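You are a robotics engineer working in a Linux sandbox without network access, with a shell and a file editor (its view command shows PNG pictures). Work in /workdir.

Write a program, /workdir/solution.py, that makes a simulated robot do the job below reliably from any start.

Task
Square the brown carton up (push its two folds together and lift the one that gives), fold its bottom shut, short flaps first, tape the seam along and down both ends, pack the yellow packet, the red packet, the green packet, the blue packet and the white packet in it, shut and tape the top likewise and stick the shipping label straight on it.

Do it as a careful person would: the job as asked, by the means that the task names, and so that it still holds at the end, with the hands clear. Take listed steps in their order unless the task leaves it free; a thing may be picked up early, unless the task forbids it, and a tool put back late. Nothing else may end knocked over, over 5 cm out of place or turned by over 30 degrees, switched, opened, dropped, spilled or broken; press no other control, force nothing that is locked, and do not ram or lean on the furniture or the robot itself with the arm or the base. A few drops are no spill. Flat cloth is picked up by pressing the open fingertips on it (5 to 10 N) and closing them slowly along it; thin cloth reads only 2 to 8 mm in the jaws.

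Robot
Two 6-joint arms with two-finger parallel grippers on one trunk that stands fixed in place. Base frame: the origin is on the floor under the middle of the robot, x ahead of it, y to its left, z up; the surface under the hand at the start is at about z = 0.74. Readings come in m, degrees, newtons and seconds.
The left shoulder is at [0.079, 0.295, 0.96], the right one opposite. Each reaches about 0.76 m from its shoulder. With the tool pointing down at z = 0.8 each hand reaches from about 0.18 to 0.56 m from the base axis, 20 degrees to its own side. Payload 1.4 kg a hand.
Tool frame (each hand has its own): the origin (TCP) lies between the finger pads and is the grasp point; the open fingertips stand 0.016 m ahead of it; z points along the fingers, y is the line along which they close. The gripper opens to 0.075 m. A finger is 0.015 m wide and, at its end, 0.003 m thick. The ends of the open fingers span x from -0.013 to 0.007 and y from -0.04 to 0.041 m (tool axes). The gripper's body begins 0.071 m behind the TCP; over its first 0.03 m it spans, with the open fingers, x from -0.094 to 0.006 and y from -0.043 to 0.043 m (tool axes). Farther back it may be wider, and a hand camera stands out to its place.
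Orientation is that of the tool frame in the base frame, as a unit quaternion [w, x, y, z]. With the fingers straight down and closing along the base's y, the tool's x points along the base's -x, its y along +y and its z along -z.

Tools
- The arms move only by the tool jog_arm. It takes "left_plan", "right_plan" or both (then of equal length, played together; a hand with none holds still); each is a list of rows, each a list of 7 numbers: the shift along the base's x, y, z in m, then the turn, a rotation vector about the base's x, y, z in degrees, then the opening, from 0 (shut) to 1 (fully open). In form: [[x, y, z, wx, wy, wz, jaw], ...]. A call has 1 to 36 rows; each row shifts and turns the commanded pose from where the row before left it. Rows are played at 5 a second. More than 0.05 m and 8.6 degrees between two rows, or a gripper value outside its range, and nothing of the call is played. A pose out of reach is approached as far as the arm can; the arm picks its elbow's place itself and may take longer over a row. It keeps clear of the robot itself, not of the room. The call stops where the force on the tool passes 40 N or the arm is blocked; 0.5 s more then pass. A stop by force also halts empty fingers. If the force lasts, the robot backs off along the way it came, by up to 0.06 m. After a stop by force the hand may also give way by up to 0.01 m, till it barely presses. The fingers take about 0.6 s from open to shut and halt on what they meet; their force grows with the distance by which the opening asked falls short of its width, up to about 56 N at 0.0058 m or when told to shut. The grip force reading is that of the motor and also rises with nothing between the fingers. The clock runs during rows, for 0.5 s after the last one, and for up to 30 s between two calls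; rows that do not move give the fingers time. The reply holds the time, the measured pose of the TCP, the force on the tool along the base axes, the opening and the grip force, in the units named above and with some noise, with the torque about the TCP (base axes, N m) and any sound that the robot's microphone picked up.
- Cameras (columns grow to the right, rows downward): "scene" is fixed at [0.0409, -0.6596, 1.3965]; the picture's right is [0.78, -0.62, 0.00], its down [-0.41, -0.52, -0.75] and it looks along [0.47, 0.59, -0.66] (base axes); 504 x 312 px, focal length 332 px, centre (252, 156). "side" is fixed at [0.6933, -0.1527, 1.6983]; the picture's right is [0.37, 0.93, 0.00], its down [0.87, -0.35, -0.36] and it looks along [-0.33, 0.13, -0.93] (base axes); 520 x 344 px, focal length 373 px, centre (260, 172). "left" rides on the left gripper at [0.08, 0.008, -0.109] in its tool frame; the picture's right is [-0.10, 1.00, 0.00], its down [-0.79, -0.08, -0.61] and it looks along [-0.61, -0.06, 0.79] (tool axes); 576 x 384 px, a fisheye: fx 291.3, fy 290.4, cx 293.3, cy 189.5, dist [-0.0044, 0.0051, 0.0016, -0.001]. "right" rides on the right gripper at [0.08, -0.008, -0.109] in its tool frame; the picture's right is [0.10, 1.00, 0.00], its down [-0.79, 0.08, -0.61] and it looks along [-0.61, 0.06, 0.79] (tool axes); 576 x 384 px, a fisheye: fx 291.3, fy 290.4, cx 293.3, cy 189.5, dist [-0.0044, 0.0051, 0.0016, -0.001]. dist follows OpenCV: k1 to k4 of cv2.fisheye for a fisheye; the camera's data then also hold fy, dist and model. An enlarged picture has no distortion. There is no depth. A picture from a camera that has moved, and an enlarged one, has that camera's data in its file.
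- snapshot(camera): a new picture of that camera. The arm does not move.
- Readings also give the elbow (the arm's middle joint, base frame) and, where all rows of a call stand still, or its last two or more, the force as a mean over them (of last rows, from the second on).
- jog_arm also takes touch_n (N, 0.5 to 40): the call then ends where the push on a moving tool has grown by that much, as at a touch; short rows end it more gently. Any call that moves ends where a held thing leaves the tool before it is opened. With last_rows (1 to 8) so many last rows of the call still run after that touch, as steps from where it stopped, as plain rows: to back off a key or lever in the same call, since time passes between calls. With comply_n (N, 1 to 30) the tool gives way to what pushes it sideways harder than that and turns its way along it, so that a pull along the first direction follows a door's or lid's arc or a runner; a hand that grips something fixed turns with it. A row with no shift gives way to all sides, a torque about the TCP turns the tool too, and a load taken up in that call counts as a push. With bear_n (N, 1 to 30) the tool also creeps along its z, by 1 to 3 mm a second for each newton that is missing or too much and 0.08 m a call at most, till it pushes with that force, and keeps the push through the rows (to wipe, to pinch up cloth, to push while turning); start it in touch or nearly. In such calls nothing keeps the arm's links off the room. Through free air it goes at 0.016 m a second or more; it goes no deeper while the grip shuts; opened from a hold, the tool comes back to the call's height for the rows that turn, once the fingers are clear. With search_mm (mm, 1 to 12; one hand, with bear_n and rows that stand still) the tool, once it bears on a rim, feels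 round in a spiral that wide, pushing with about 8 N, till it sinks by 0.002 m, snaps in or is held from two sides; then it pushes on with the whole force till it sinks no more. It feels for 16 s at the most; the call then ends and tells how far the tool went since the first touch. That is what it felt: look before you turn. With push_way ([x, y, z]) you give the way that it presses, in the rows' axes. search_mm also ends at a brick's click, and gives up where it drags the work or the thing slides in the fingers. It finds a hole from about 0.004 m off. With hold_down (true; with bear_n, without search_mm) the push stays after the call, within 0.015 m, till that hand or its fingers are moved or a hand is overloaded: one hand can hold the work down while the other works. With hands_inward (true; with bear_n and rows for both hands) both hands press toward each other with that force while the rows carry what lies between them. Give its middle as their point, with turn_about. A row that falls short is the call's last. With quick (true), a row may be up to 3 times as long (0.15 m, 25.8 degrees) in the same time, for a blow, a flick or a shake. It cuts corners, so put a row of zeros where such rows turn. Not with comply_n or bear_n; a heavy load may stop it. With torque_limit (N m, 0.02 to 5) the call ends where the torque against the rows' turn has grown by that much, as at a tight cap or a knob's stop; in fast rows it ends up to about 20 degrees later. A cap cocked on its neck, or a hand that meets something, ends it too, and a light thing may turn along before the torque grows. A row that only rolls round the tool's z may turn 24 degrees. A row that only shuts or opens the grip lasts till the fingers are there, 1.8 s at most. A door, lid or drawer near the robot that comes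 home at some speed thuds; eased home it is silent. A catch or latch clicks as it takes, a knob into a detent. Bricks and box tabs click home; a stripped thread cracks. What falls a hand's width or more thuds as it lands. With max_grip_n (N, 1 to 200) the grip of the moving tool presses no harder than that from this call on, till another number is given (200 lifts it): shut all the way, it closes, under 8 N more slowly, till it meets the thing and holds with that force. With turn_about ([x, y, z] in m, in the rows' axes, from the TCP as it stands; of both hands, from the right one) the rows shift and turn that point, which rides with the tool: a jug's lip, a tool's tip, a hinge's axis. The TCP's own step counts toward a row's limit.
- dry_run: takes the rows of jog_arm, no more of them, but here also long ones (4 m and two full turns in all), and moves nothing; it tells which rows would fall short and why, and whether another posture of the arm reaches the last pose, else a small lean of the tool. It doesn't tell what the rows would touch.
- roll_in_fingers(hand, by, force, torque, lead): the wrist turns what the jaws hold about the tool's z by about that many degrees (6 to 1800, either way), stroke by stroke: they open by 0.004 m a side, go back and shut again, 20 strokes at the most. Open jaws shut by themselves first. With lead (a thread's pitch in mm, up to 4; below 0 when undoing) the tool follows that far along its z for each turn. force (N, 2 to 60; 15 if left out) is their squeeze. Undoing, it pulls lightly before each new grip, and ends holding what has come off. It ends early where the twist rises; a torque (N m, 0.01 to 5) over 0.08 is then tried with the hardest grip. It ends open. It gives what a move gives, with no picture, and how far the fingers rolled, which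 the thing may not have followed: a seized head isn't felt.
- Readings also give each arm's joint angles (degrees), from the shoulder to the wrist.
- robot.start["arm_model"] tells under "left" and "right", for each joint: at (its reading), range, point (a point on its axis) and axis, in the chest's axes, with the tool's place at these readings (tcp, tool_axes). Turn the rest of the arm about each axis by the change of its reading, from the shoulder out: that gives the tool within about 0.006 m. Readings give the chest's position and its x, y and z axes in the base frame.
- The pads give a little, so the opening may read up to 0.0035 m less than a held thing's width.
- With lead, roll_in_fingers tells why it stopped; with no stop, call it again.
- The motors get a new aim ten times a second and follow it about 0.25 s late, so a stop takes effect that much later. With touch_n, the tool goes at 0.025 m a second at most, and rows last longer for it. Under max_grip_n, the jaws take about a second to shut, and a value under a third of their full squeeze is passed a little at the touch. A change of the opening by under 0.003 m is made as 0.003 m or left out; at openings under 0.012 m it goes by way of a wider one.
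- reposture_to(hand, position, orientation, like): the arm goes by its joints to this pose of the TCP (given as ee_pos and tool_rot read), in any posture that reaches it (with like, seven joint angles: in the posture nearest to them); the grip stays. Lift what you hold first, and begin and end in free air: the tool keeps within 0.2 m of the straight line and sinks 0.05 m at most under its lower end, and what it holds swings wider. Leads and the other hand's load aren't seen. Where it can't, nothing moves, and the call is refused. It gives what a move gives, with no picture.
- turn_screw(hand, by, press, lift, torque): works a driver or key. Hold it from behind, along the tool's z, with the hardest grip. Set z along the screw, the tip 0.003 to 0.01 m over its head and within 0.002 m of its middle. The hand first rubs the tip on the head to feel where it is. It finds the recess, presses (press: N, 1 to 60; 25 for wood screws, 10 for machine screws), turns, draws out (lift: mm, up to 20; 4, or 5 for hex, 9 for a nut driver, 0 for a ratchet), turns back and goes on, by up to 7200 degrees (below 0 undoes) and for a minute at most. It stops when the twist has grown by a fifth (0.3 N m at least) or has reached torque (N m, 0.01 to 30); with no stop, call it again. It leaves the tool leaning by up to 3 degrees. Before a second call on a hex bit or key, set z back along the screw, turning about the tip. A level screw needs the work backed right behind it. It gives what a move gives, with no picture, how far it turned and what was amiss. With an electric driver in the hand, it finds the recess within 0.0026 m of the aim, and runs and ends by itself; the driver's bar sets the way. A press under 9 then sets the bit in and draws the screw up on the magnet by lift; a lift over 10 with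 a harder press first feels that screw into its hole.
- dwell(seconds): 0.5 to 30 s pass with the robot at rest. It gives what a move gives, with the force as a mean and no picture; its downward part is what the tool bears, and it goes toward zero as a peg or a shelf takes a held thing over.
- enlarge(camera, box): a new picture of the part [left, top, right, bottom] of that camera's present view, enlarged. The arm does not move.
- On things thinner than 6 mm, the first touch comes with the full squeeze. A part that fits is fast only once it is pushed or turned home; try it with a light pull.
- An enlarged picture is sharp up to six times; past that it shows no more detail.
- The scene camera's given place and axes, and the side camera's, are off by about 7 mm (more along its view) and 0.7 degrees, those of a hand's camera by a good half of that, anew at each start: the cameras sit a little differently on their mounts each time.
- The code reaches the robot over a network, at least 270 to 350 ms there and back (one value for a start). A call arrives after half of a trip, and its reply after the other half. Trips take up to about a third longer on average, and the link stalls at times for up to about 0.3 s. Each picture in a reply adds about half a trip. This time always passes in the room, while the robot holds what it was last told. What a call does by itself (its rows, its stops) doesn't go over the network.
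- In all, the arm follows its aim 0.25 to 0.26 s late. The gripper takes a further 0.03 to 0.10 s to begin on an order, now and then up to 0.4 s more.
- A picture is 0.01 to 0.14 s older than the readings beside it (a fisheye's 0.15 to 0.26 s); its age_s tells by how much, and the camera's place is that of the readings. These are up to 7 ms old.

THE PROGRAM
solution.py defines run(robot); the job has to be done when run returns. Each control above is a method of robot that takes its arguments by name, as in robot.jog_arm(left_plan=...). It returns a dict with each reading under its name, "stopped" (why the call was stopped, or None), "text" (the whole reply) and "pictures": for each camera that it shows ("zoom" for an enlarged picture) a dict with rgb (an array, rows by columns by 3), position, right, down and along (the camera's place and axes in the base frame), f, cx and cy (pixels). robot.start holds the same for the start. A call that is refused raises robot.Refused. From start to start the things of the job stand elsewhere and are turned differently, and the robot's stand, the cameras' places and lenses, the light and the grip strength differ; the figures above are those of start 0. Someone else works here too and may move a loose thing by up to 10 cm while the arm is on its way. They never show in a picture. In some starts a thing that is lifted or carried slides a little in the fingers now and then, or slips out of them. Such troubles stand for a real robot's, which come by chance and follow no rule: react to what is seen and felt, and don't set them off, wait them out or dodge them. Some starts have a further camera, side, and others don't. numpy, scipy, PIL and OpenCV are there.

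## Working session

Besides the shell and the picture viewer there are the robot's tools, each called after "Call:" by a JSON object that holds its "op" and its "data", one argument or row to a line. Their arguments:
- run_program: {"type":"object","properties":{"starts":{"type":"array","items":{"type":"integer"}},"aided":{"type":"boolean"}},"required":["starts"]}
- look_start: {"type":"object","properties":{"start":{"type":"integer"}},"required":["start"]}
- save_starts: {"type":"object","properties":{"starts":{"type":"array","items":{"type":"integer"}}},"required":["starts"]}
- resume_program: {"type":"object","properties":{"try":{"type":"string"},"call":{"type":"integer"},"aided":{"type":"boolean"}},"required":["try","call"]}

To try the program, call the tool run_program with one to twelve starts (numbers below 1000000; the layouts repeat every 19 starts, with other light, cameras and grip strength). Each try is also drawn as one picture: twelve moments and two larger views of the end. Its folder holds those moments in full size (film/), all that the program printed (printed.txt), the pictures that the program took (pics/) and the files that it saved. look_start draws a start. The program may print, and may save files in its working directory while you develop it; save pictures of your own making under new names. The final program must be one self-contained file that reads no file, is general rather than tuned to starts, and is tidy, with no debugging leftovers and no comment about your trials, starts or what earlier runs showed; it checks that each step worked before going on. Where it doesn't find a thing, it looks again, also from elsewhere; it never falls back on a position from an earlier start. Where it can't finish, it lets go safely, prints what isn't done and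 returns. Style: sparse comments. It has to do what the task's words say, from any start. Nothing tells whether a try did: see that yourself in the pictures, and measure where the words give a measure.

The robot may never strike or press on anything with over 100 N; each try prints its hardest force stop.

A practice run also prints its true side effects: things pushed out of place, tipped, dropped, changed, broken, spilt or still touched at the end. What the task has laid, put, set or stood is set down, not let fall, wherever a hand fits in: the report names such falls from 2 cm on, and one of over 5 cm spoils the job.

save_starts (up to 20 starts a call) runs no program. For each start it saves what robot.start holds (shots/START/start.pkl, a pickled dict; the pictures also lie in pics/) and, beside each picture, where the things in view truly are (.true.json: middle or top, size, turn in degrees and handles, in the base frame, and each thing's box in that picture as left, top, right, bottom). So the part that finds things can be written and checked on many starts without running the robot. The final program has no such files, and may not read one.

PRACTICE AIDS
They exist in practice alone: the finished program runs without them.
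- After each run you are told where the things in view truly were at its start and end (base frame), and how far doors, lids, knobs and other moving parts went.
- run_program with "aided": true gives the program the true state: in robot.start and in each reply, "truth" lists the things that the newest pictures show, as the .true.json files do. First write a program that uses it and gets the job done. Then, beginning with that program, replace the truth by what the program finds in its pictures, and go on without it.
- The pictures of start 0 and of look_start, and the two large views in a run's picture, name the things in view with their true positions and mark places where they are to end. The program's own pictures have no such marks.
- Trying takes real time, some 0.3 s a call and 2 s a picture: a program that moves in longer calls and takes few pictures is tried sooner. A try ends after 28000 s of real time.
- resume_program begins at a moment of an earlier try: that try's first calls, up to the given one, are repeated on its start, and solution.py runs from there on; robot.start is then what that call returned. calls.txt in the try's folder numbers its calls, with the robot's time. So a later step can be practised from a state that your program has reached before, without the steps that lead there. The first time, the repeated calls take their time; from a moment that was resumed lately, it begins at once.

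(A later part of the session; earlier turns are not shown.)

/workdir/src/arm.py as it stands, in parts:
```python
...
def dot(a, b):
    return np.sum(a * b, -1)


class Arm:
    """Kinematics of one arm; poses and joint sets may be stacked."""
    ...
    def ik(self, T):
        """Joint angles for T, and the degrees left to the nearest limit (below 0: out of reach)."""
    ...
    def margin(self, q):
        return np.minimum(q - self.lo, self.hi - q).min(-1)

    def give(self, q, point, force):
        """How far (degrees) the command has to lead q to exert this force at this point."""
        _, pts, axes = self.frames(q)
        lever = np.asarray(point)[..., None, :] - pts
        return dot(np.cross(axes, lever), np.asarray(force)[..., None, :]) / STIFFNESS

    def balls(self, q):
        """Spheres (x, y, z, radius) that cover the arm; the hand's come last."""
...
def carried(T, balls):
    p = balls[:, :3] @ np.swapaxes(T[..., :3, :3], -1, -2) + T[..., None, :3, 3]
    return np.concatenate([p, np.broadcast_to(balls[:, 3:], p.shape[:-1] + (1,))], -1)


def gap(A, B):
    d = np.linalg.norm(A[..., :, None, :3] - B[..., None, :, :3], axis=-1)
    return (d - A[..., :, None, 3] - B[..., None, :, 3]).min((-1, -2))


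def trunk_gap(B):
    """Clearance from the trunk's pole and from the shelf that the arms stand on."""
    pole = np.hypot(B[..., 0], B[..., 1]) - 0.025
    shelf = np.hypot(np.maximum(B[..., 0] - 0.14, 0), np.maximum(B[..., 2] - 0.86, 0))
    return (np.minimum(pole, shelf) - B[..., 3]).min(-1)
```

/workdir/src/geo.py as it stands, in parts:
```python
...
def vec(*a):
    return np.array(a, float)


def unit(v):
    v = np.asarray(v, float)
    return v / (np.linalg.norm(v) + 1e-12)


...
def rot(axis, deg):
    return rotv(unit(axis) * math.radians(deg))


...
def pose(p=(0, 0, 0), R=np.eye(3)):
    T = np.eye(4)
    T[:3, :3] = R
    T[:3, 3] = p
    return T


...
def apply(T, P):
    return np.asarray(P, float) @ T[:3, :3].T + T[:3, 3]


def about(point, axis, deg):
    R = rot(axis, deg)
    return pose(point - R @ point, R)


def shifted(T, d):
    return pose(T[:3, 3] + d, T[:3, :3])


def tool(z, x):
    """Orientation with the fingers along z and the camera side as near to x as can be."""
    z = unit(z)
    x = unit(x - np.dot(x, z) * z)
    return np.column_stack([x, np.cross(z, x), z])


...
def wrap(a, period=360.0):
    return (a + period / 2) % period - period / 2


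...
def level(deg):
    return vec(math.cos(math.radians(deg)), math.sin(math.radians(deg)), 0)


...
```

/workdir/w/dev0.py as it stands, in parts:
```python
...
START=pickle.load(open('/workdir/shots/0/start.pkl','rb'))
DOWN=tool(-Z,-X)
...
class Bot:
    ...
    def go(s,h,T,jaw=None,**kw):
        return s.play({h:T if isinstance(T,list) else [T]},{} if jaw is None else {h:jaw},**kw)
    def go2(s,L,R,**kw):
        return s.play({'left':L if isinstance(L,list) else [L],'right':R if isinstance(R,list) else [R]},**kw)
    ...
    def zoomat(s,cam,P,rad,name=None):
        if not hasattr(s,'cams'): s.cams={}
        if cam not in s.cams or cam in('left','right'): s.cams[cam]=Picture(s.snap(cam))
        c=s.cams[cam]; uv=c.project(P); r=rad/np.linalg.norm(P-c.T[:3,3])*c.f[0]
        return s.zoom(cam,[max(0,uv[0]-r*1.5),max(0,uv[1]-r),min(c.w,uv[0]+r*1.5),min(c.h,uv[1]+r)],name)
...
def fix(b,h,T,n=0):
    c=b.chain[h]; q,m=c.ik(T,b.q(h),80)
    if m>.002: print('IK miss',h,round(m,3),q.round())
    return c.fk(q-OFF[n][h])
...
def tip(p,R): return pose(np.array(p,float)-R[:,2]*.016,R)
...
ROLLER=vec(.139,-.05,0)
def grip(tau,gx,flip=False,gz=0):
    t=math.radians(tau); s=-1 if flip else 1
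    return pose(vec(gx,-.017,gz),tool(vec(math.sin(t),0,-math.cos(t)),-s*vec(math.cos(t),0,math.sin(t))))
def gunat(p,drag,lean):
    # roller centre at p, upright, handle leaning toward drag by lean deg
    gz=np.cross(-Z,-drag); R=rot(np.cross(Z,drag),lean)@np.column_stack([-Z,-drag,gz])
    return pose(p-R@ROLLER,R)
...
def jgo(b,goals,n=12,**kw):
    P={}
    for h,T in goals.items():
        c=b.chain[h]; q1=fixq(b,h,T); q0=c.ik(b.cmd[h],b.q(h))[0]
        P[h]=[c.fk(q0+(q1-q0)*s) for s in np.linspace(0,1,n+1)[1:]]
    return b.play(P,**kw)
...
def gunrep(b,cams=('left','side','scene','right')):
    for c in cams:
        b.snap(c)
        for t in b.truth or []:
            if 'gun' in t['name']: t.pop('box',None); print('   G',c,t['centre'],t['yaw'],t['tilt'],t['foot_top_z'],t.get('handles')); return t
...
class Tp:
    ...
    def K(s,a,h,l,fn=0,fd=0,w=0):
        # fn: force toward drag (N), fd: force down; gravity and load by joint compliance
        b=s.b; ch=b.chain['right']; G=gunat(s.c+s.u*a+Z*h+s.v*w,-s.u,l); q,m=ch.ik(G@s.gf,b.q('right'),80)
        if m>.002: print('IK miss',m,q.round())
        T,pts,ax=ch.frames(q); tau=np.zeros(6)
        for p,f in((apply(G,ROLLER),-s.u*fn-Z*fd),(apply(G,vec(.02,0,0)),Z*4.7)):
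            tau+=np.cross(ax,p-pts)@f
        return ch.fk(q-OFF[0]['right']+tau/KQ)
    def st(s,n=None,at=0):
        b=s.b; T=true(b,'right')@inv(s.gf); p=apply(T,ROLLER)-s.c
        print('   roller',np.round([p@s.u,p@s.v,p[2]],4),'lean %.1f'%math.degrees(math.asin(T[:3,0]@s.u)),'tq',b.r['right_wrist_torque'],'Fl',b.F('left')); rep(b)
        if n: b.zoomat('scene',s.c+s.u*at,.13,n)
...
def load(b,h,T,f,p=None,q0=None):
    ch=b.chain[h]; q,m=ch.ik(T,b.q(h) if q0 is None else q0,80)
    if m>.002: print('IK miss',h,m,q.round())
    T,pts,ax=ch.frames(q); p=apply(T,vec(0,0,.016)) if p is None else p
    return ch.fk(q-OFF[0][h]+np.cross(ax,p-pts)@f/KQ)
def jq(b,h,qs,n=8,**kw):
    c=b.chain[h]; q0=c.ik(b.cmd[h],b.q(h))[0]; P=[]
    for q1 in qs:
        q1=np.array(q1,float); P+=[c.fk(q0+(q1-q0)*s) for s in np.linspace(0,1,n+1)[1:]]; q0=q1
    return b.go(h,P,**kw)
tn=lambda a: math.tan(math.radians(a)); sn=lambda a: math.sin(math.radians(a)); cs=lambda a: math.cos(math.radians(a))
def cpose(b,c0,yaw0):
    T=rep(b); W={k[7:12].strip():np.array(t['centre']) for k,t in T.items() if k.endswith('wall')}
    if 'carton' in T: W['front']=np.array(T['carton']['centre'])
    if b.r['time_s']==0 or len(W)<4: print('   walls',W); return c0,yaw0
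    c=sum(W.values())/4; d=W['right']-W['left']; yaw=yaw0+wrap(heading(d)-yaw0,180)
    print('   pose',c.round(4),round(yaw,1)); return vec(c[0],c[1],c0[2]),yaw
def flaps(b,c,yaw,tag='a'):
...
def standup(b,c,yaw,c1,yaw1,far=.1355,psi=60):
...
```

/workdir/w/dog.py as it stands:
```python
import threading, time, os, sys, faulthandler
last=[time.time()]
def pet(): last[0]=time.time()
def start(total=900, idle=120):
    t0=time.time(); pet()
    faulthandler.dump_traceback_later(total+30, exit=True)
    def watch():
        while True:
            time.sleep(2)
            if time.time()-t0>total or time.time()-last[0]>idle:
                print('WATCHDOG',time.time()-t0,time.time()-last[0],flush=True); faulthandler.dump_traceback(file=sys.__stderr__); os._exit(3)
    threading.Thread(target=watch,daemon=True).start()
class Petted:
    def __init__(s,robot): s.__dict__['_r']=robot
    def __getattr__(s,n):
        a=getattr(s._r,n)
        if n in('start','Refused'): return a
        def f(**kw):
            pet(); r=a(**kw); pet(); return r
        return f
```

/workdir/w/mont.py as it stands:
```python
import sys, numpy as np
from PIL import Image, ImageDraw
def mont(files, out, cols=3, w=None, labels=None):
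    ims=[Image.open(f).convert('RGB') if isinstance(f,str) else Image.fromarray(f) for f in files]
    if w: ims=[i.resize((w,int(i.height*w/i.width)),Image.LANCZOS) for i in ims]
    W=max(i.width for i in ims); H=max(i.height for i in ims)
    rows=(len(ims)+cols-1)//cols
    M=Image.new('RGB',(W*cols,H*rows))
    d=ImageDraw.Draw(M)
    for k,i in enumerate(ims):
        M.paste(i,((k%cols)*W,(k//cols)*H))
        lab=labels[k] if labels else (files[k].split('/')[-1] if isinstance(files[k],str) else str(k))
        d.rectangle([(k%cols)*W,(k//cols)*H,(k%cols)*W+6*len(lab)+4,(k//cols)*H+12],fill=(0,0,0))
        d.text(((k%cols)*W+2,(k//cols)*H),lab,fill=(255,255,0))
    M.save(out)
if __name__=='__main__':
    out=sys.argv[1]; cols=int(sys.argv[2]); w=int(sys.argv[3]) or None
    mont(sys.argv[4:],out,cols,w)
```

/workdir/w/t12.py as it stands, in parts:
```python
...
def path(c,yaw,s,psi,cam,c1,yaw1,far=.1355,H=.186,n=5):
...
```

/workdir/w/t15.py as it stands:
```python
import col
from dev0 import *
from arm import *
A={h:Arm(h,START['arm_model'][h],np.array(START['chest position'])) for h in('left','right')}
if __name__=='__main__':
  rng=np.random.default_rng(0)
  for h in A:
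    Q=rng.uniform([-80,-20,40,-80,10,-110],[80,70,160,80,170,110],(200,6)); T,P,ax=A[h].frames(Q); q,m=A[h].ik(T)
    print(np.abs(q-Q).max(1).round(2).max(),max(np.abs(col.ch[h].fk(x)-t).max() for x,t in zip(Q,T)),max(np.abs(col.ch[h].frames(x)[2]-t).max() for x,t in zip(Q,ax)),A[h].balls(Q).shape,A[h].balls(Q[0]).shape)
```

```bash
cd /workdir/w; cat > t16.py <<'E'
from t15 import *
import itertools
L,R=A['left'],A['right']; rng=np.random.default_rng(0)
N=6000; PAR=rng.uniform([-.105,-.072,-45,-45,-180],[.105,.072,45,45,180],(N,5))
def lefts(c,u,H,F=8):
    v=np.cross(Z,u); p=PAR; z=-Z+u*np.tan(np.radians(p[:,2:3]))+v*np.tan(np.radians(p[:,3:4])); z/=np.linalg.norm(z,axis=1,keepdims=True)
    x=-u*np.cos(np.radians(p[:,4:5]))-v*np.sin(np.radians(p[:,4:5])); x-=z*dot(x,z)[:,None]; x/=np.linalg.norm(x,axis=1,keepdims=True)
    T=np.tile(np.eye(4),(N,1,1)); T[:,:3,:3]=np.stack([x,np.cross(z,x),z],-1); tp=vec(*c,H)+u*p[:,:1]+v*p[:,1:2]; T[:,:3,3]=tp-z*.016
    q,m=L.ik(T); qc=q+L.give(q,tp,-Z*F); ok=(m>5)&(L.margin(qc)>4)&(z[:,2]<-.72)&(abs(p[:,1])>.035)
    B=L.balls(q); ok&=((B[:,-11:,2]-B[:,-11:,3]).min(1)>H-.002); k=np.where(ok)[0][:500]
    return p[k],B[k][:,6:].astype(np.float32),L.balls(qc[k])[:,6:].astype(np.float32)
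def rights(c,u,H,tau,l2):
    g=grip(tau,-.042,True,-.007); K=np.array([(.17,-.05,0,0,0),(.136,-.05,0,6,0),(.136,.012,0,0,0),(.116,.012,0,0,7),(.03,.012,10,0,7),(-.06,.012,l2*.6,0,7),(-.11,.012,l2,1,7),(-.136,.012,l2,0,0),(-.136,-.01,l2,-5,0),(-.136,-.055,l2,-5,0)])
    G=np.array([gunat(vec(*c,H)+u*a+Z*z,-u,l) for a,z,l,_,_ in K]); q,m=R.ik(G@g); rp=G[:,:3,:3]@ROLLER+G[:,:3,3]
    qc=q+R.give(q,rp,-u*K[:,3:4]-Z*K[:,4:5])+R.give(q,G[:,:3,3],np.tile(Z*4.7,(len(K),1))); B=R.balls(qc); Ba=R.balls(q)
    return min(m.min(),R.margin(qc).min()),min(trunk_gap(B[:,2:]).min(),(Ba[...,2]-Ba[...,3]).min()-.775),B[-4:,6:].reshape(-1,4).astype(np.float32),np.vstack([Ba[-4:,6:].reshape(-1,4),carried(G[-4:],col.GS).reshape(-1,4)]).astype(np.float32)
def best(c,yaw,H,taus=(0,10,20,30),ls=(48,70,92)):
    u=level(yaw); p,Ba,Bc=lefts(c,u,H); out=None
    for tau,l2 in itertools.product(taus,ls):
        m,tr,Rc,Ra=rights(c,u,H,tau,l2)
        if m<4 or tr<.01 or not len(p): continue
        g1=gap(Bc,Rc); g2=gap(Ba,Ra); s=np.minimum(g1-.02,g2); i=s.argmax(); sc=min(s[i],tr,m*.004)
        if out is None or sc>out[0]: out=(sc,'%2d: g%3d/%3d p%2d m%2d t%2d l%d (%4d %3d %3d %3d %4d)'%(sc*1000,g1[i]*1000,g2[i]*1000,tr*1000,m,tau,l2,*(p[i]*[1000,1000,1,1,1])))
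    return out
if __name__=='__main__':
 for H in(.929,.843):
  print(H)
  for yaw in(-25,-35,-45,-60,-75,-90):
   for y in((-.13,-.19,-.245) if H>.9 else (-.05,-.12,-.19)):
    print('%3d %5.2f'%(yaw,y),' | '.join(((best((x,y),yaw,H) or (0,'-'))[1]).ljust(54) for x in(.36,.40,.44)),flush=True)
E
time python3 t16.py
```

```text
0.929
-25 -0.13 16: g144/105 p17 m 4 t 0 l48 (  67  58  20 -36  -41)   | 39: g141/102 p39 m11 t10 l48 (  79  56  27 -24  103)   | 49: g129/ 93 p77 m12 t10 l48 (  79  56  27 -24  103)  
-25 -0.19 41: g146/ 97 p41 m15 t20 l48 (  90  55  36 -31  -28)   | 56: g167/ 66 p65 m14 t20 l48 (  52  71  28 -26   94)   | 30: g159/ 66 p105 m 7 t10 l48 (  52  71  28 -26   94) 
-25 -0.24 -                                                      | -                                                      | -                                                     
-35 -0.13 14: g114/ 89 p14 m19 t10 l48 (  79  56  27 -24  103)   | 49: g 97/ 75 p51 m12 t 0 l48 (  79  56  27 -24  103)   | 37: g 93/ 37 p90 m13 t 0 l48 ( -27  47  16 -25  109)  
-35 -0.19 26: g127/ 93 p26 m11 t10 l48 (  79  56  27 -24  103)   | 29: g 90/ 29 p61 m11 t10 l48 (  52  43  32 -13   74)   | 26: g120/ 26 p99 m12 t10 l48 ( -76  64   7 -26  107)  
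-35 -0.24 24: g133/ 24 p57 m14 t20 l48 ( -64  41   6 -36   96)   | 24: g136/ 24 p92 m 6 t10 l48 ( -64  41   6 -36   96)   | -2: g 47/ -2 p109 m 7 t10 l48 ( -80  70  29  -8    7) 
-45 -0.13 -                                                      | 36: g 68/ 37 p36 m23 t 0 l48 ( -27  47  16 -25  109)   | 32: g 54/ 32 p73 m25 t 0 l48 ( -27  47  16 -25  109)  
-45 -0.19 37: g 96/ 37 p38 m11 t 0 l48 ( -27  47  16 -25  109)   | 37: g 80/ 37 p73 m11 t 0 l48 ( -27  47  16 -25  109)   | 19: g 72/ 19 p24 m17 t10 l70 ( -48  54  32 -19  -20)  
-45 -0.24 37: g103/ 37 p55 m10 t10 l48 ( -27  47  16 -25  109)   | 22: g 86/ 22 p35 m 8 t10 l70 ( -48  54  32 -19  -20)   | 11: g 77/ 11 p55 m 7 t10 l70 ( -66  66  27  -1  112)  
-60 -0.13 -8: g 46/ -8 p21 m27 t 0 l48 ( -54  63  21 -16  134)   | 20: g 40/ 20 p22 m20 t 0 l70 ( -54  63  21 -16  134)   |  6: g 27/  6 p48 m21 t 0 l70 ( -66  66  27  -1  112)  
-60 -0.19  0: g 35/  0 p23 m27 t 0 l48 ( -18  50  34 -15  122)   | 19: g 45/ 19 p33 m13 t 0 l70 ( -18  50  34 -15  122)   |  9: g 31/  9 p47 m13 t 0 l70 ( -66  66  27  -1  112)  
-60 -0.24  8: g 29/  8 p23 m14 t20 l48 (   4  57  31  -8  125)   | 11: g 59/ 11 p37 m 7 t 0 l70 ( -66  66  27  -1  112)   | -6: g 29/ -6 p47 m 7 t 0 l70 ( -86  65  38  -9    7)  
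-75 -0.13  3: g 23/  4 p33 m 6 t10 l70 ( -73 -69  24  15   56)   | -1: g 18/  4 p57 m10 t10 l70 ( -73 -69  24  15   56)   | 20: g 67/ 50 p20 m14 t10 l92 (  21 -70  36 -10  -90)  
-75 -0.19 -5: g 14/  4 p38 m17 t 0 l70 ( -73 -69  24  15   56)   | -11: g  8/  4 p50 m22 t 0 l70 ( -73 -69  24  15   56)  | 20: g 49/ 30 p20 m 6 t20 l92 ( -15 -39  33  -8  -61)  
-75 -0.24 -13: g  6/  4 p45 m15 t 0 l70 ( -73 -69  24  15   56)  | -20: g  0/  3 p49 m16 t 0 l70 (-100 -71  31  10   -5)  |  5: g 25/ 25 p12 m 4 t 0 l92 (  -5 -50  39   5  -63)  
-90 -0.13 24: g 67/ 54 p24 m 8 t 0 l92 (  30 -61  40 -15   29)   | 38: g 58/ 42 p47 m12 t 0 l92 (   5 -69   9  12  123)   | 36: g 57/ 36 p47 m16 t 0 l92 (   0 -38  24  19   94)  
-90 -0.19 21: g 54/ 30 p21 m10 t 0 l92 ( -15 -39  33  -8  -61)   | 30: g 50/ 30 p47 m14 t 0 l92 ( -15 -39  33  -8  -61)   | 18: g 38/ 18 p46 m 8 t10 l92 ( -40 -43  17  33  123)  
-90 -0.24 13: g 34/ 13 p18 m12 t 0 l92 ( -31  35  33  15  -38)   |  5: g 43/  5 p47 m17 t 0 l92 ( -65 -71  22   6   92)   |  1: g 21/ 23 p46 m11 t10 l92 ( -73 -69  24  15   56)  
0.843
-25 -0.05 -                                                      | 20: g129/106 p20 m15 t10 l48 (  67  58  20 -36  -41)   | 49: g122/ 96 p49 m14 t10 l48 (  79  56  27 -24  103)  
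-25 -0.12 -                                                      | 32: g138/107 p34 m 8 t20 l48 (  67  58  20 -36  -41)   | 45: g137/102 p45 m17 t30 l48 (  79  56  27 -24  103)  
-25 -0.19 29: g163/105 p29 m11 t30 l48 (  90  55  36 -31  -28)   | 26: g146/ 86 p58 m 6 t30 l48 (  48  44  30 -34  -29)   | -                                                     
-35 -0.05 -                                                      | -                                                      | 44: g 92/ 65 p44 m21 t10 l48 (  52  71  28 -26   94)  
-35 -0.12 -                                                      | 30: g111/ 90 p30 m13 t10 l48 (  79  56  27 -24  103)   | 48: g103/ 66 p48 m13 t10 l48 (  52  71  28 -26   94)  
-35 -0.19 23: g140/102 p23 m 9 t20 l48 (  79  56  27 -24  103)   | 27: g137/ 66 p45 m 6 t20 l48 (  52  71  28 -26   94)   | 26: g120/ 26 p61 m 6 t20 l48 ( -76  64   7 -26  107)  
-45 -0.05 -                                                      | 25: g 76/ 48 p25 m10 t 0 l48 ( -30  57   0 -39  135)   | 27: g 68/ 27 p29 m10 t 0 l48 ( -27  47  16 -25  109)  
-45 -0.12 -                                                      | 19: g 77/ 52 p19 m23 t10 l48 (  52  71  28 -26   94)   | 35: g 72/ 35 p47 m22 t10 l48 ( -27  47  16 -25  109)  
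-45 -0.19 22: g108/ 66 p22 m10 t10 l48 (  52  71  28 -26   94)   | 37: g 97/ 37 p37 m10 t10 l48 ( -27  47  16 -25  109)   | 26: g 92/ 26 p47 m11 t10 l48 ( -76  64   7 -26  107)  
-60 -0.05 11: g 35/ 16 p11 m12 t20 l48 ( -89  68   6 -14  122)   | 16: g 39/ 16 p27 m18 t 0 l48 ( -89  68   6 -14  122)   |  0: g 21/  0 p35 m21 t 0 l48 ( -54  63  21 -16  134)  
-60 -0.12 17: g 69/ 18 p17 m11 t 0 l48 ( -38  51  19 -24  134)   | 13: g 56/ 13 p26 m12 t 0 l48 ( -54  63  21 -16  134)   | -2: g 25/ -2 p33 m13 t 0 l48 ( -80  70  29  -8    7)  
-60 -0.19 19: g 54/ 20 p19 m13 t20 l48 ( -76  64   7 -26  107)   |  3: g 46/  3 p45 m24 t10 l48 ( -89  68   6 -14  122)   | -11: g 37/-11 p32 m 4 t 0 l48 ( -54  63  21 -16  134) 
-75 -0.05  7: g 27/ 14 p26 m 7 t 0 l48 (   5 -69   9  12  123)   |  1: g 21/  3 p40 m15 t 0 l48 ( -34 -60  -5  26  122)   | 35: g 64/ 45 p35 m13 t10 l70 (   9  65  17  34   72)  
-75 -0.12 -6: g 18/ -6 p25 m 6 t 0 l48 ( -51 -44  12 -10  -86)   | -17: g  2/ -3 p38 m14 t 0 l48 ( -51 -44  12 -10  -86)  | 22: g 42/ 31 p33 m15 t10 l70 (  -7 -71  23 -17  -82)  
-75 -0.19 -12: g 18/-12 p24 m10 t 0 l48 ( -86  65  38  -9    7)  | -22: g  0/-22 p36 m13 t 0 l48 ( -86  65  38  -9    7)  |  6: g 26/ 11 p15 m11 t 0 l70 (   0 -56  36  13   44)  
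-90 -0.05 -                                                      |  4: g 26/  4 p84 m 5 t 0 l48 ( -10 -66   6   0  149)   | -1: g 18/ 15 p84 m13 t 0 l48 ( -17 -51  16  11   69)  
-90 -0.12 -                                                      | 17: g 42/ 44 p43 m 4 t 0 l70 ( -17 -51  16  11   69)   | 18: g 38/ 25 p43 m12 t 0 l70 (   0 -38  24  19   94)  
-90 -0.19 -17: g  2/ -5 p95 m 5 t20 l48 (  52 -43  18  41   -7)  |  8: g 28/ 11 p43 m 6 t 0 l70 ( -24 -40  26  13   62)   | -2: g 17/ 13 p43 m14 t 0 l70 ( -15 -39  33  -8  -61)  
real	0m17.019s
user	0m16.373s
sys	0m0.786s
```

```bash
cd /workdir/w
cat > t17.py <<'E'
import t16
from t16 import *
N=t16.N
tilt=rng.uniform(0,30,N); hd=rng.uniform(-150,60,N); sg=rng.integers(0,2,N)
t16.PAR=np.c_[rng.uniform(-.105,.105,N),rng.uniform(.035,.072,N),np.degrees(np.arctan(np.tan(np.radians(tilt))*np.cos(np.radians(hd)))),np.degrees(np.arctan(np.tan(np.radians(tilt))*np.sin(np.radians(hd)))),wrap(hd+180*sg)]
for H in(.929,.843):
  for c,yaw in(((.3737,-.1665),-46.7),((.39,-.15),-40),((.38,-.19),-42),((.37,-.21),-45),((.36,-.245),-45),((.42,-.12),-38)):
    print(H,c,yaw,best(c,yaw,H,(10,),(48,)),'|',(best(c,yaw,H,(15,),(48,)) or [0,0])[1])
E
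python3 t17.py
```

```text
0.929 (0.3737, -0.1665) -46.7 None | 0
0.929 (0.39, -0.15) -40 (np.float64(0.028535333197801112), '28: g105/ 64 p28 m21 t10 l48 ( -12  70  12 -26  115)') | 15: g106/ 64 p15 m23 t15 l48 ( -12  70  12 -26  115)
0.929 (0.38, -0.19) -42 (np.float64(0.04650775368429256), '46: g113/ 57 p46 m16 t10 l48 ( -36  70  10 -26  110)') | 30: g114/ 57 p30 m19 t15 l48 ( -36  70  10 -26  110)
0.929 (0.37, -0.21) -45 (np.float64(0.04579782234321023), '45: g109/ 57 p45 m15 t10 l48 ( -36  70  10 -26  110)') | 29: g109/ 57 p29 m18 t15 l48 ( -36  70  10 -26  110)
0.929 (0.36, -0.245) -45 (np.float32(0.034116734), '34: g110/ 34 p55 m10 t10 l48 ( -56  53  10 -26  110)') | 34: g110/ 34 p55 m13 t15 l48 ( -56  53  10 -26  110)
0.929 (0.42, -0.12) -38 (np.float64(0.04043603334048699), '40: g 85/ 74 p40 m24 t10 l48 (  11  65  14 -26  117)') | 31: g 86/ 74 p31 m26 t15 l48 (  11  65  14 -26  117)
0.843 (0.3737, -0.1665) -46.7 None | 0
0.843 (0.39, -0.15) -40 (np.float64(0.027728425760721966), '27: g 90/ 73 p27 m12 t10 l48 (  17  55   7 -18  112)') | 14: g 91/ 73 p14 m16 t15 l48 (  17  55   7 -18  112)
0.843 (0.38, -0.19) -42 (np.float64(0.026100450058909132), '26: g130/ 57 p27 m 6 t10 l48 ( -36  70  10 -26  110)') | 30: g131/ 57 p30 m10 t15 l48 ( -36  70  10 -26  110)
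0.843 (0.37, -0.21) -45 (np.float64(0.023986476667706938), '23: g116/ 64 p26 m 5 t10 l48 ( -12  70  12 -26  115)') | 28: g117/ 64 p28 m10 t15 l48 ( -12  70  12 -26  115)
0.843 (0.36, -0.245) -45 None | 17: g130/ 57 p36 m 4 t15 l48 ( -36  70  10 -26  110)
0.843 (0.42, -0.12) -38 (np.float64(0.04000625087688895), '40: g106/ 74 p40 m17 t10 l48 (  11  65  14 -26  117)') | 30: g107/ 74 p30 m21 t15 l48 (  11  65  14 -26  117)
```

```bash
cd /workdir; cat >> w/dev0.py <<'E'
from arm import Arm
AR={h:Arm(h,START['arm_model'][h],np.array(START['chest position'])) for h in('left','right')}
def getgun(b,gf,G=pose(vec(.34,-.472,.769),rot(Z,5))):
    F=lambda T:fix(b,'right',T)
    g=grip(30,-.052,gz=-.004); G2=about(apply(G,vec(.035,.009,0)),Z,35)@G
    b.go('right',F(pose(vec(.33,-.46,1.0),DOWN)),.7,show=False)
    b.go('right',F(shifted(G@g,-(G@g)[:3,2]*.06)),step=.03,show=False); b.go('right',F(G@g),step=.01,hold=1)
    b.go('right',b.cmd['right'],0,hold=4,max_grip_n=200)
    b.go('right',[F(shifted(G@g,Z*.02)),F(shifted(G2@g,Z*.02)),F(shifted(G2@g,Z*.004))],step=.01,turn=5,hold=1)
    b.go('right',b.cmd['right'],.7,hold=3,show=False)
    b.go('right',F(shifted(G2@g,Z*.10)),step=.03,show=False); t=gunrep(b)
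    if t: G2=pose(vec(*t['centre']),rot(Z,t['yaw']))
    jgo(b,{'right':shifted(G2@gf,Z*.10)},n=24)
    b.go('right',F(shifted(G2@gf,Z*.04)),step=.03,show=False); b.go('right',F(shifted(G2@gf,Z*.002)),step=.01,hold=1)
    b.go('right',b.cmd['right'],0,hold=4)
    b.go('right',F(shifted(G2@gf,Z*.05)),step=.01); gunrep(b)
    b.go('right',F(shifted(G2@gf,Z*.2)),step=.02)
    return G2
def sidehold(b,c,u,a=-.036,w=.065):
    v=np.cross(Z,u); d=unit(u*.34-v*.94)
    def Lp(h,f):
        T=tip(c+u*a+v*w+Z*h,tool(-Z+d*tn(27),d)); return load(b,'left',T,-Z*f,q0=AR['left'].ik(T)[0])
    return Lp
def tape1(b,t):
    K=t.K; st=t.st; c,u=t.c,t.u
    T=gunat(c+u*.20,-u,0)@t.gf; jq(b,'right',[AR['right'].ik(shifted(T,Z*.02))[0]],n=20,turn=6); gunrep(b)
    b.go('right',[K(.17,-.052,0),K(.14,-.052,0)],step=.012); st()
    b.go('right',[K(.136,-.052,0,6)],turn=3,hold=1); st()
    b.go('right',[K(.136,-.02,0,6,-1),K(.136,.0,0,5,-1),K(.132,.018,0,2,0)],step=.008,turn=3); st()
    b.go('right',[K(.118,.02,0,0,0),K(.116,.014,0,0,7)],step=.008,turn=3); st()
    b.go('right',[K(.03,.014,3,1,7)],step=.008,turn=3); st('b0',.05)
    b.go('left',pose(b.cmd['left'][:3,3]-b.cmd['left'][:3,2]*.04,b.cmd['left'][:3,:3]),show=False)
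    Lp=sidehold(b,c,u); jq(b,'left',[AR['left'].ik(Lp(.035,0))[0]],n=16,jaw=0)
    b.go('left',[Lp(0,0),Lp(0,10)],step=.012,turn=3); st()
    b.go('right',[K(.03-.14*s,.014,3+45*s,1,7) for s in np.linspace(0,1,15)],step=.03,turn=4); st('b1')
def tape2(b,t):
    K=t.K; st=t.st; c,u=t.c,t.u
    b.go('right',[K(-.122-.014*cs(p),.014*sn(p),48,-5*cs(p),7*sn(p)) for p in(90,60,30,0)],step=.008,turn=3); st()
    b.go('right',[K(-.136,-.052,48,-5)],step=.008,turn=3); st('b2',-.1); b.zoomat('side',c-u*.15,.2,'b3')
E
cat > solution.py <<'E'
import sys; sys.path.insert(0,'/workdir/w')
from dev0 import *
def run(robot):
    sys.stdout=open('log.txt','w',buffering=1)
    b=Bot(robot,1200,'018_start0')
    b.go2(shifted(b.cmd['left'],vec(0,.04,.17)),shifted(b.cmd['right'],vec(-.03,-.04,.05)),show=False)
    standup(b,vec(.397,-.203,.74),-83,vec(.365,-.19,0),-42)
    c,yaw=cpose(b,vec(.37,-.19,.927),-42)
    b.go('left',shifted(b.cmd['left'],-level(yaw)*.12+Z*.02),show=False)
    c,yaw=flaps(b,c,yaw); c[2]=.929; print('=====')
    t=Tp(b,c,yaw); t.gf=grip(10,-.042,True,gz=-.007); getgun(b,t.gf)
    tape1(b,t); tape2(b,t)
E
cd w; python3 fake0.py 0; grep -i "miss\|reach" /tmp/fk/log.txt | head -20
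```

```text
soft miss right 0.0 23 [ -9.  28.  64.  81.  61. -54.]
soft miss right 0.0 21 [ -8.  27.  67.  81.  61. -54.]
soft miss right 0.0 18 [ -6.  25.  70.  81.  62. -53.]
soft miss right 0.0 14 [ -4.  24.  73.  81.  63. -52.]
soft miss right 0.0 19 [ -5.  16.  72.  81.  59. -50.]
```

Call:
{"op": "resume_program", "data": {
  "try": "018_start0",
  "call": 83,
  "aided": true
}}

```text
start 0: the program ran to its end; ended at 377 s after 127 calls; force stops 0; side effects: ct carton back bottom is still touched; ct gun is still touched; picture: runs/055_start0/film.png
truly, at the start (base frame, m): brown carton middle [0.377, -0.099, 0.742], turned -89.0 degrees; yellow packet middle [0.328, 0.108, 0.757], turned 93.0 degrees; brown carton inside top [0.332, -0.1, 0.828], turned -89.0 degrees; red packet middle [0.227, 0.166, 0.757], turned 83.0 degrees; green packet middle [0.424, 0.13, 0.757], turned -78.0 degrees; blue packet middle [0.408, 0.246, 0.757], turned 23.0 degrees; white packet middle [0.558, 0.033, 0.757], turned -92.0 degrees; shipping label middle [0.582, 0.194, 0.815], turned -97.0 degrees; brown carton left bottom flap middle [0.286, -0.066, 0.749], turned to 0.0 degrees (shut 90.0, open 0.0); brown carton front bottom flap middle [0.283, -0.101, 0.742], turned to 0.0 degrees (shut 90.0, open 0.0); brown carton left wall middle [0.376, -0.064, 0.749], turned to 2.0 degrees (shut 90.0, open 0.0); brown carton back bottom flap middle [0.286, -0.271, 0.752], turned to 0.0 degrees (shut 90.0, open 0.0); brown carton left top flap middle [0.466, -0.062, 0.749], turned to 0.0 degrees (shut 90.0, open 0.0); label feeder middle [0.608, 0.191, 0.777], turned -97.0 degrees; brown carton front top flap middle [0.471, -0.097, 0.742], turned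 to 0.0 degrees (shut 90.0, open 0.0); brown carton back wall middle [0.38, -0.269, 0.752], turned to 178.0 degrees (shut 90.0, open 0.0)
truly, at the end (base frame, m): brown carton middle [0.319, -0.265, 0.876], turned -43.0 degrees; yellow packet middle [0.328, 0.108, 0.757], turned 93.0 degrees; brown carton inside top [0.378, -0.202, 0.921], turned -43.0 degrees; red packet middle [0.227, 0.166, 0.757], turned 83.0 degrees; green packet middle [0.424, 0.13, 0.757], turned -78.0 degrees; blue packet middle [0.408, 0.246, 0.757], turned 23.0 degrees; white packet middle [0.558, 0.033, 0.757], turned -92.0 degrees; shipping label middle [0.582, 0.194, 0.815], turned -97.0 degrees; brown carton back bottom flap middle [0.408, -0.17, 0.927], turned to 90.3 degrees (shut 90.0, open 0.0); red tape gun middle [0.242, -0.078, 1.039], turned -49.0 degrees; brown carton left bottom flap middle [0.32, -0.149, 0.923], turned to 90.0 degrees (shut 90.0, open 0.0); brown carton back wall middle [0.437, -0.138, 0.876], turned to 90.3 degrees (shut 90.0, open 0.0); brown carton left wall middle [0.288, -0.119, 0.876], turned to 89.7 degrees (shut 90.0, open 0.0); brown carton front bottom flap middle [0.348, -0.234, 0.927], turned to 90.3 degrees (shut 90.0, open 0.0); brown carton right bottom flap middle [0.436, -0.255, 0.923], turned to 90.0 degrees (shut 90.0, open 0.0); brown carton back top flap middle [0.438, -0.137, 0.783], turned to -1.9 degrees (shut 90.0, open 0.0)
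truly, parts that move: brown carton left bottom flap turns from 90 (shut) to 0 (open) degrees: 0 at the start, 0 to 119.7 on the way, 90 at the end; brown carton front bottom flap turns from 90 (shut) to 0 (open) degrees: 0 at the start, -1.4 to 90.3 on the way, 90.3 at the end; brown carton left wall turns from 90 (shut) to 0 (open) degrees: 2 at the start, 2 to 92.5 on the way, 89.7 at the end; brown carton back bottom flap turns from 90 (shut) to 0 (open) degrees: 0 at the start, -7.4 to 90.3 on the way, 90.3 at the end; brown carton left top flap turns from 90 (shut) to 0 (open) degrees: 0 at the start, 0 to 1.3 on the way, 1.1 at the end; brown carton front top flap turns from 90 (shut) to 0 (open) degrees: 0 at the start, 0 to 0 on the way, 0 at the end; brown carton back wall turns from 90 (shut) to 0 (open) degrees: 178 at the start, 87.5 to 178 on the way, 90.3 at the end; brown carton right wall turns from 90 (shut) to 0 (open) degrees: 92.5 at the start, 82.8 to 92.5 on the way, 89.7 at the end
```

```bash
cd /workdir; d=$(./last); echo $d; grep -B8 -A100 ===== $d/log.txt | cut -c1-190 ; python3 w/mont.py w/a.png 2 600 $d/b?.png; tail -1 $d/calls.txt
```

```text
/workdir/runs/055_start0
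   C [0.315, -0.255, 0.876] -44.0 90 backB=41 backW=90 frontB=90 leftB=90 leftW=90 rightB=90 rightW=90
   pose [ 0.375  -0.1928  0.876 ] -43.7
t275 l p[ 0.324 -0.127  1.034] e[ 8. -3.  5.] er3.4 F[-3.9  7.2 -4.1] o0.0750 g0 q[60 38 45 67 99 14]
t278 l p[ 0.307 -0.123  0.95 ] e[-1. 10. 13.] er1.5 F[-1.2  5.  23.2] o0.0750 g0 q[62 33 71 48 99 15]
   C [0.314, -0.256, 0.876] -44.0 90 backB=85 backW=90 frontB=90 leftB=90 leftW=90 rightB=90 rightW=90
t281 r p[ 0.502 -0.319  1.029] e[ 2.  4. -1.] er0.9 F[-8.5  2.8 -4.7] o0.0000 g41 q[-13  36  50  79  69  30]
   C [0.313, -0.258, 0.876] -44.0 90 backB=86 backW=90 frontB=90 leftB=90 leftW=90 rightB=90 rightW=90
   pose [ 0.3732 -0.1952  0.876 ] -43.7
=====
t290 r p[ 0.291 -0.494  0.767] e[-0.  4.  1.] er0.7 F[-3.4  1.8  2.6] o0.0521 g0 q[-46  18 141   1  68 -51]
t292 r p[ 0.292 -0.496  0.767] e[1. 2. 1.] er0.2 F[-1.8  0.3  3.4] o0.0218 g56 q[-46  18 141   0  68 -50]
t295 r p[ 0.329 -0.54   0.768] e[ 2. -1. -1.] er0.6 F[-1.2  2.7  0.9] o0.0218 g56 q[-48  33 113  32  62 -91]
   G left [0.354, -0.495, 0.769] 40.0 0 [0.74, 0.798] [[0.293, -0.568, 0.769]]
t311 r p[ 0.334 -0.532  0.862] e[ 2.  2. -0.] er1.2 F[-0.6  1.6  0.7] o0.0529 g0 q[-51  24 105  51  81  84]
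t314 r p[ 0.334 -0.534  0.764] e[ 1. -0.  1.] er0.3 F[0.  1.1 3.8] o0.0529 g0 q[-52  36 112  32  81  85]
t316 r p[ 0.334 -0.534  0.764] e[ 2.  0. -0.] er0.4 F[-2.8  3.6  1.3] o0.0218 g56 q[-52  37 111  32  81  85]
t318 r p[ 0.33  -0.537  0.805] e[-2. -3. -7.] er2.2 F[-0.2 -0.2 -8.6] o0.0218 g56 q[-51  30 110  40  83  85]
   G left [0.349, -0.499, 0.807] 41.0 2 [0.771, 0.843] [[0.29, -0.573, 0.811]]
t322 r p[ 0.332 -0.536  0.954] e[-0. -3. -8.] er2.2 F[-0.1  0.8 -7.8] o0.0218 g56 q[-51  19  89  71  83  85]
t331 r p[ 0.548 -0.353  1.114] e[  1.  -1. -16.] er5.5 F[-1.9  1.5 -7.7] o0.0218 g57 q[-23  17  83  20  25 -23]
   G left [0.549, -0.368, 1.072] 146.0 88 [0.911, 1.233] [[0.548, -0.363, 1.167]]
t334 r p[ 0.506 -0.306  1.058] e[ -3.   2. -13.] er3.8 F[ 7.1 -4.7 -1.9] o0.0218 g56 q[-19   5 113  -4  26 -25]
   roller [ 0.1354  0.0005 -0.0526] lean -0.6 tq [0.04, 0.09, 0.0] Fl [-3.8  7.9 19.7]
   C [0.312, -0.26, 0.876] -44.0 90 backB=87 backW=90 frontB=90 leftB=90 leftW=90 rightB=90
   >> ['heard: rip']
t338 r p[ 0.504 -0.298  1.061] e[ 20. -18.  -2.] er10.8 F[ 9.7 -7.5 -1.3] o0.0218 g56 q[-18   4 114  -6  26 -24]
   roller [ 0.1302  0.0069 -0.05  ] lean 0.2 tq [-0.73, -0.55, -0.02] Fl [-2.7  6.8 19.9]
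   C [0.312, -0.26, 0.876] -44.0 90 backB=87 backW=90 frontB=90 leftB=90 leftW=90 rightB=90
   >> ['heard: rip']
t342 r p[ 0.497 -0.294  1.128] e[  3.  -1. -11.] er2.7 F[ 0.5  0.4 -9.3] o0.0218 g56 q[-18   2 101  10  25 -21]
   roller [0.1122 0.0047 0.0188] lean -3.3 tq [-0.01, -0.08, 0.0] Fl [-3.4  7.3 19.4]
   C [0.312, -0.26, 0.876] -44.0 90 backB=87 backW=90 frontB=90 leftB=90 leftW=90 rightB=90
   >> ['heard: rip']
t345 r p[ 0.489 -0.289  1.12 ] e[-3.  7. -3.] er2.9 F[ 4.  -3.9  4.1] o0.0218 g56 q[-17  -1 106   8  29 -22]
   roller [0.1077 0.0018 0.0096] lean -1.6 tq [0.23, 0.38, 0.09] Fl [-2.7  6.2 17.4]
   C [0.31, -0.262, 0.876] -44.0 90 backB=90 backW=90 frontB=90 leftB=90 leftW=90 rightB=90
   >> ['heard: rip, rip']
t349 r p[ 0.42  -0.223  1.122] e[3. 2. 1.] er0.7 F[ 3.3 -2.3  5.6] o0.0218 g56 q[ -7 -20 122   5  38 -19]
   roller [0.0233 0.0023 0.0097] lean 1.9 tq [0.11, 0.12, 0.08] Fl [-2.6  5.8 16.9]
   C [0.309, -0.263, 0.876] -44.0 90 backB=90 backW=90 frontB=90 leftB=90 leftW=90 rightB=90
t360 l p[ 0.396 -0.118  0.975] e[ 0.  1. -6.] er1.5 F[10.2 -7.6  0.9] o0.0000 g0 q[ 40  57  30  84  65 107]
t362 l p[ 0.389 -0.114  0.946] e[-11. -10.  28.] er7.2 F[-1.8  4.3 18. ] o0.0000 g0 q[ 39  52  46  75  63 107]
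   roller [0.0223 0.0024 0.01  ] lean 1.5 tq [0.01, 0.26, 0.02] Fl [-1.8  4.3 18. ]
   C [0.313, -0.259, 0.876] -44.0 90 backB=90 backW=90 frontB=90 leftB=90 leftW=90 rightB=90
   >> ['heard: rip, rip']
t367 r p[ 0.213 -0.032  1.09 ] e[0. 2. 0.] er2.9 F[-1.1  0.4  4.8] o0.0218 g56 q[ 88 -36 145  -9 136 -42]
   roller [-0.1215  0.0051  0.008 ] lean 46.6 tq [-0.38, -0.2, -0.03] Fl [-3.4  7.3 15.8]
   C [0.313, -0.26, 0.876] -44.0 90 backB=90 backW=90 frontB=90 leftB=90 leftW=90 rightB=90
t371 r p[ 0.206 -0.027  1.08 ] e[-4. 14. -6.] er6.2 F[-1.9  2.6  1.9] o0.0218 g56 q[ 92 -30 146 -15 145 -45]
   roller [-0.1204 -0.0023  0.0053] lean 50.4 tq [0.28, 0.33, 0.11] Fl [-2.5  3.  15.3]
   C [0.319, -0.265, 0.876] -43.0 90 backB=90 backW=90 frontB=90 leftB=90 leftW=90 rightB=90
   >> ['heard: rip']
t374 r p[ 0.215 -0.043  1.04 ] e[ 4. -3.  8.] er10.7 F[ 0.9  0.6 11.4] o0.0218 g56 q[ 92 -25 156 -30 150 -60]
   roller [-0.0693 -0.0209  0.0041] lean 65.6 tq [-1.15, -1.21, 0.12] Fl [-2.6  4.4 15.4]
   C [0.319, -0.265, 0.876] -43.0 90 backB=90 backW=90 frontB=90 leftB=90 leftW=90 rightB=90
210 376.2 s enlarge
```

View /workdir/w/a.png

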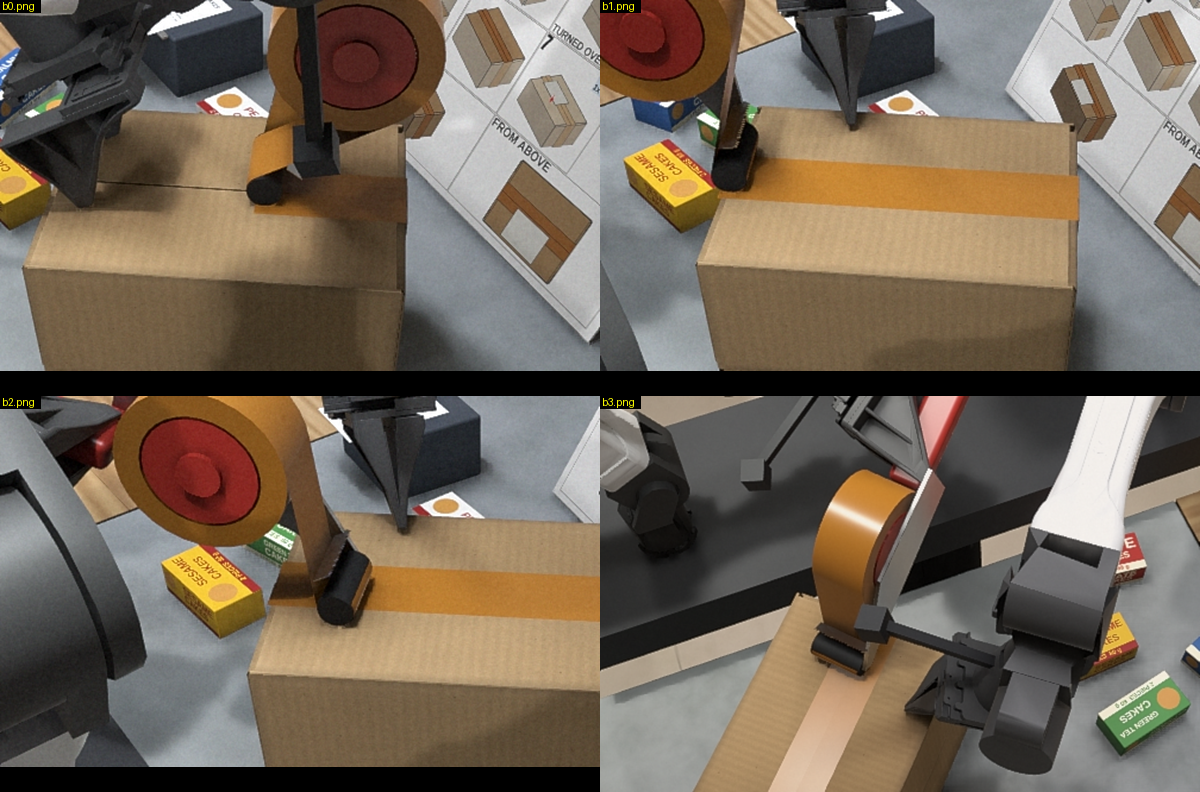

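```bash
cd /workdir; tail -12 runs/055_start0/calls.txt; cat > solution.py <<'E'
import sys; sys.path.insert(0,'/workdir/w')
from dev0 import *
def run(robot):
    sys.stdout=open('log.txt','w',buffering=1)
    b=Bot(robot,1200,'055_start0')
    t=Tp(b,vec(.3732,-.1952,.929),-43.7); t.gf=grip(10,-.042,True,gz=-.007)
    K=t.K; st=t.st; c,u=t.c,t.u
    b.go('right',[K(-.125,.012,48,1,3),K(-.142,.008,48,0,0),K(-.146,-.008,48,0,0)],step=.008,turn=3); st()
    b.go('right',[K(-.136,-.010,48,-5,0)],step=.008,turn=3); st('b0',-.1)
    b.go('right',[K(-.136,-.052,48,-5,1)],step=.008,turn=3); st('b1',-.1); b.zoomat('side',c-u*.15,.2,'b2')
    for l in(42,36,30,24):
        b.go('right',[K(-.136,-.052,l,-5,0)],step=.008,turn=3); st()
    b.zoomat('scene',c-u*.13,.13,'b3')
    b.go('right',[K(-.15,-.05,30,0,0),K(-.17,-.04,30,0,0)],step=.008,turn=3); st('b4',-.1)
    b.go('right',[K(-.17,.04,30,0,0),K(-.05,.06,15,0,0),K(.1,.06,0,0,0)],step=.02,turn=5); st('b5',-.1)
    b.zoomat('side',c-u*.15,.2,'b6')
E
cd w; python3 fake0.py 0; grep -i "miss\|reach" /tmp/fk/log.txt | head -20
```

```text
199 366.9 s jog_arm
200 367.3 s snapshot
201 367.9 s snapshot
202 368.5 s enlarge
203 370.9 s jog_arm
204 371.4 s snapshot
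205 371.8 s snapshot
206 374.2 s jog_arm
207 374.6 s snapshot
208 375.1 s snapshot
209 375.6 s enlarge
210 376.2 s enlarge
```

Call:
{"op": "resume_program", "data": {
  "try": "055_start0",
  "call": 202,
  "aided": true
}}

```text
start 0: the program ran to its end; ended at 403 s after 36 calls; force stops 0; side effects: ct carton back bottom is still touched; ct gun is still touched; picture: runs/056_start0/film.png
truly, at the start (base frame, m): brown carton middle [0.377, -0.099, 0.742], turned -89.0 degrees; yellow packet middle [0.328, 0.108, 0.757], turned 93.0 degrees; brown carton inside top [0.332, -0.1, 0.828], turned -89.0 degrees; red packet middle [0.227, 0.166, 0.757], turned 83.0 degrees; green packet middle [0.424, 0.13, 0.757], turned -78.0 degrees; blue packet middle [0.408, 0.246, 0.757], turned 23.0 degrees; white packet middle [0.558, 0.033, 0.757], turned -92.0 degrees; shipping label middle [0.582, 0.194, 0.815], turned -97.0 degrees; brown carton left bottom flap middle [0.286, -0.066, 0.749], turned to 0.0 degrees (shut 90.0, open 0.0); brown carton front bottom flap middle [0.283, -0.101, 0.742], turned to 0.0 degrees (shut 90.0, open 0.0); brown carton left wall middle [0.376, -0.064, 0.749], turned to 2.0 degrees (shut 90.0, open 0.0); brown carton back bottom flap middle [0.286, -0.271, 0.752], turned to 0.0 degrees (shut 90.0, open 0.0); brown carton left top flap middle [0.466, -0.062, 0.749], turned to 0.0 degrees (shut 90.0, open 0.0); label feeder middle [0.608, 0.191, 0.777], turned -97.0 degrees; brown carton front top flap middle [0.471, -0.097, 0.742], turned to 0.0 degrees (shut 90.0, open 0.0); brown carton back wall middle [0.38, -0.269, 0.752], turned to 178.0 degrees (shut 90.0, open 0.0)
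truly, at the end (base frame, m): brown carton middle [0.33, -0.273, 0.876], turned -41.0 degrees; yellow packet middle [0.328, 0.108, 0.757], turned 93.0 degrees; brown carton inside top [0.387, -0.207, 0.921], turned -41.0 degrees; red packet middle [0.227, 0.166, 0.757], turned 83.0 degrees; green packet middle [0.424, 0.13, 0.757], turned -78.0 degrees; blue packet middle [0.408, 0.246, 0.757], turned 23.0 degrees; white packet middle [0.558, 0.033, 0.757], turned -92.0 degrees; shipping label middle [0.582, 0.194, 0.815], turned -97.0 degrees; brown carton back bottom flap middle [0.417, -0.175, 0.927], turned to 90.2 degrees (shut 90.0, open 0.0); red tape gun middle [0.484, -0.298, 1.133], turned 55.0 degrees; brown carton left bottom flap middle [0.328, -0.156, 0.923], turned to 90.0 degrees (shut 90.0, open 0.0); brown carton back wall middle [0.445, -0.142, 0.876], turned to 90.3 degrees (shut 90.0, open 0.0); brown carton left wall middle [0.296, -0.127, 0.876], turned to 89.7 degrees (shut 90.0, open 0.0); brown carton front bottom flap middle [0.359, -0.24, 0.927], turned to 90.2 degrees (shut 90.0, open 0.0); brown carton right bottom flap middle [0.447, -0.259, 0.923], turned to 90.0 degrees (shut 90.0, open 0.0); brown carton back top flap middle [0.445, -0.142, 0.783], turned to -0.7 degrees (shut 90.0, open 0.0)
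truly, parts that move: brown carton left bottom flap turns from 90 (shut) to 0 (open) degrees: 0 at the start, 0 to 119.7 on the way, 90 at the end; brown carton front bottom flap turns from 90 (shut) to 0 (open) degrees: 0 at the start, -1.4 to 90.3 on the way, 90.2 at the end; brown carton left wall turns from 90 (shut) to 0 (open) degrees: 2 at the start, 2 to 92.5 on the way, 89.7 at the end; brown carton back bottom flap turns from 90 (shut) to 0 (open) degrees: 0 at the start, -7.4 to 90.3 on the way, 90.2 at the end; brown carton left top flap turns from 90 (shut) to 0 (open) degrees: 0 at the start, 0 to 1.3 on the way, 1.1 at the end; brown carton front top flap turns from 90 (shut) to 0 (open) degrees: 0 at the start, 0 to 0 on the way, 0 at the end; brown carton back wall turns from 90 (shut) to 0 (open) degrees: 178 at the start, 87.5 to 178 on the way, 90.3 at the end; brown carton right wall turns from 90 (shut) to 0 (open) degrees: 92.5 at the start, 82.8 to 92.5 on the way, 89.7 at the end
```

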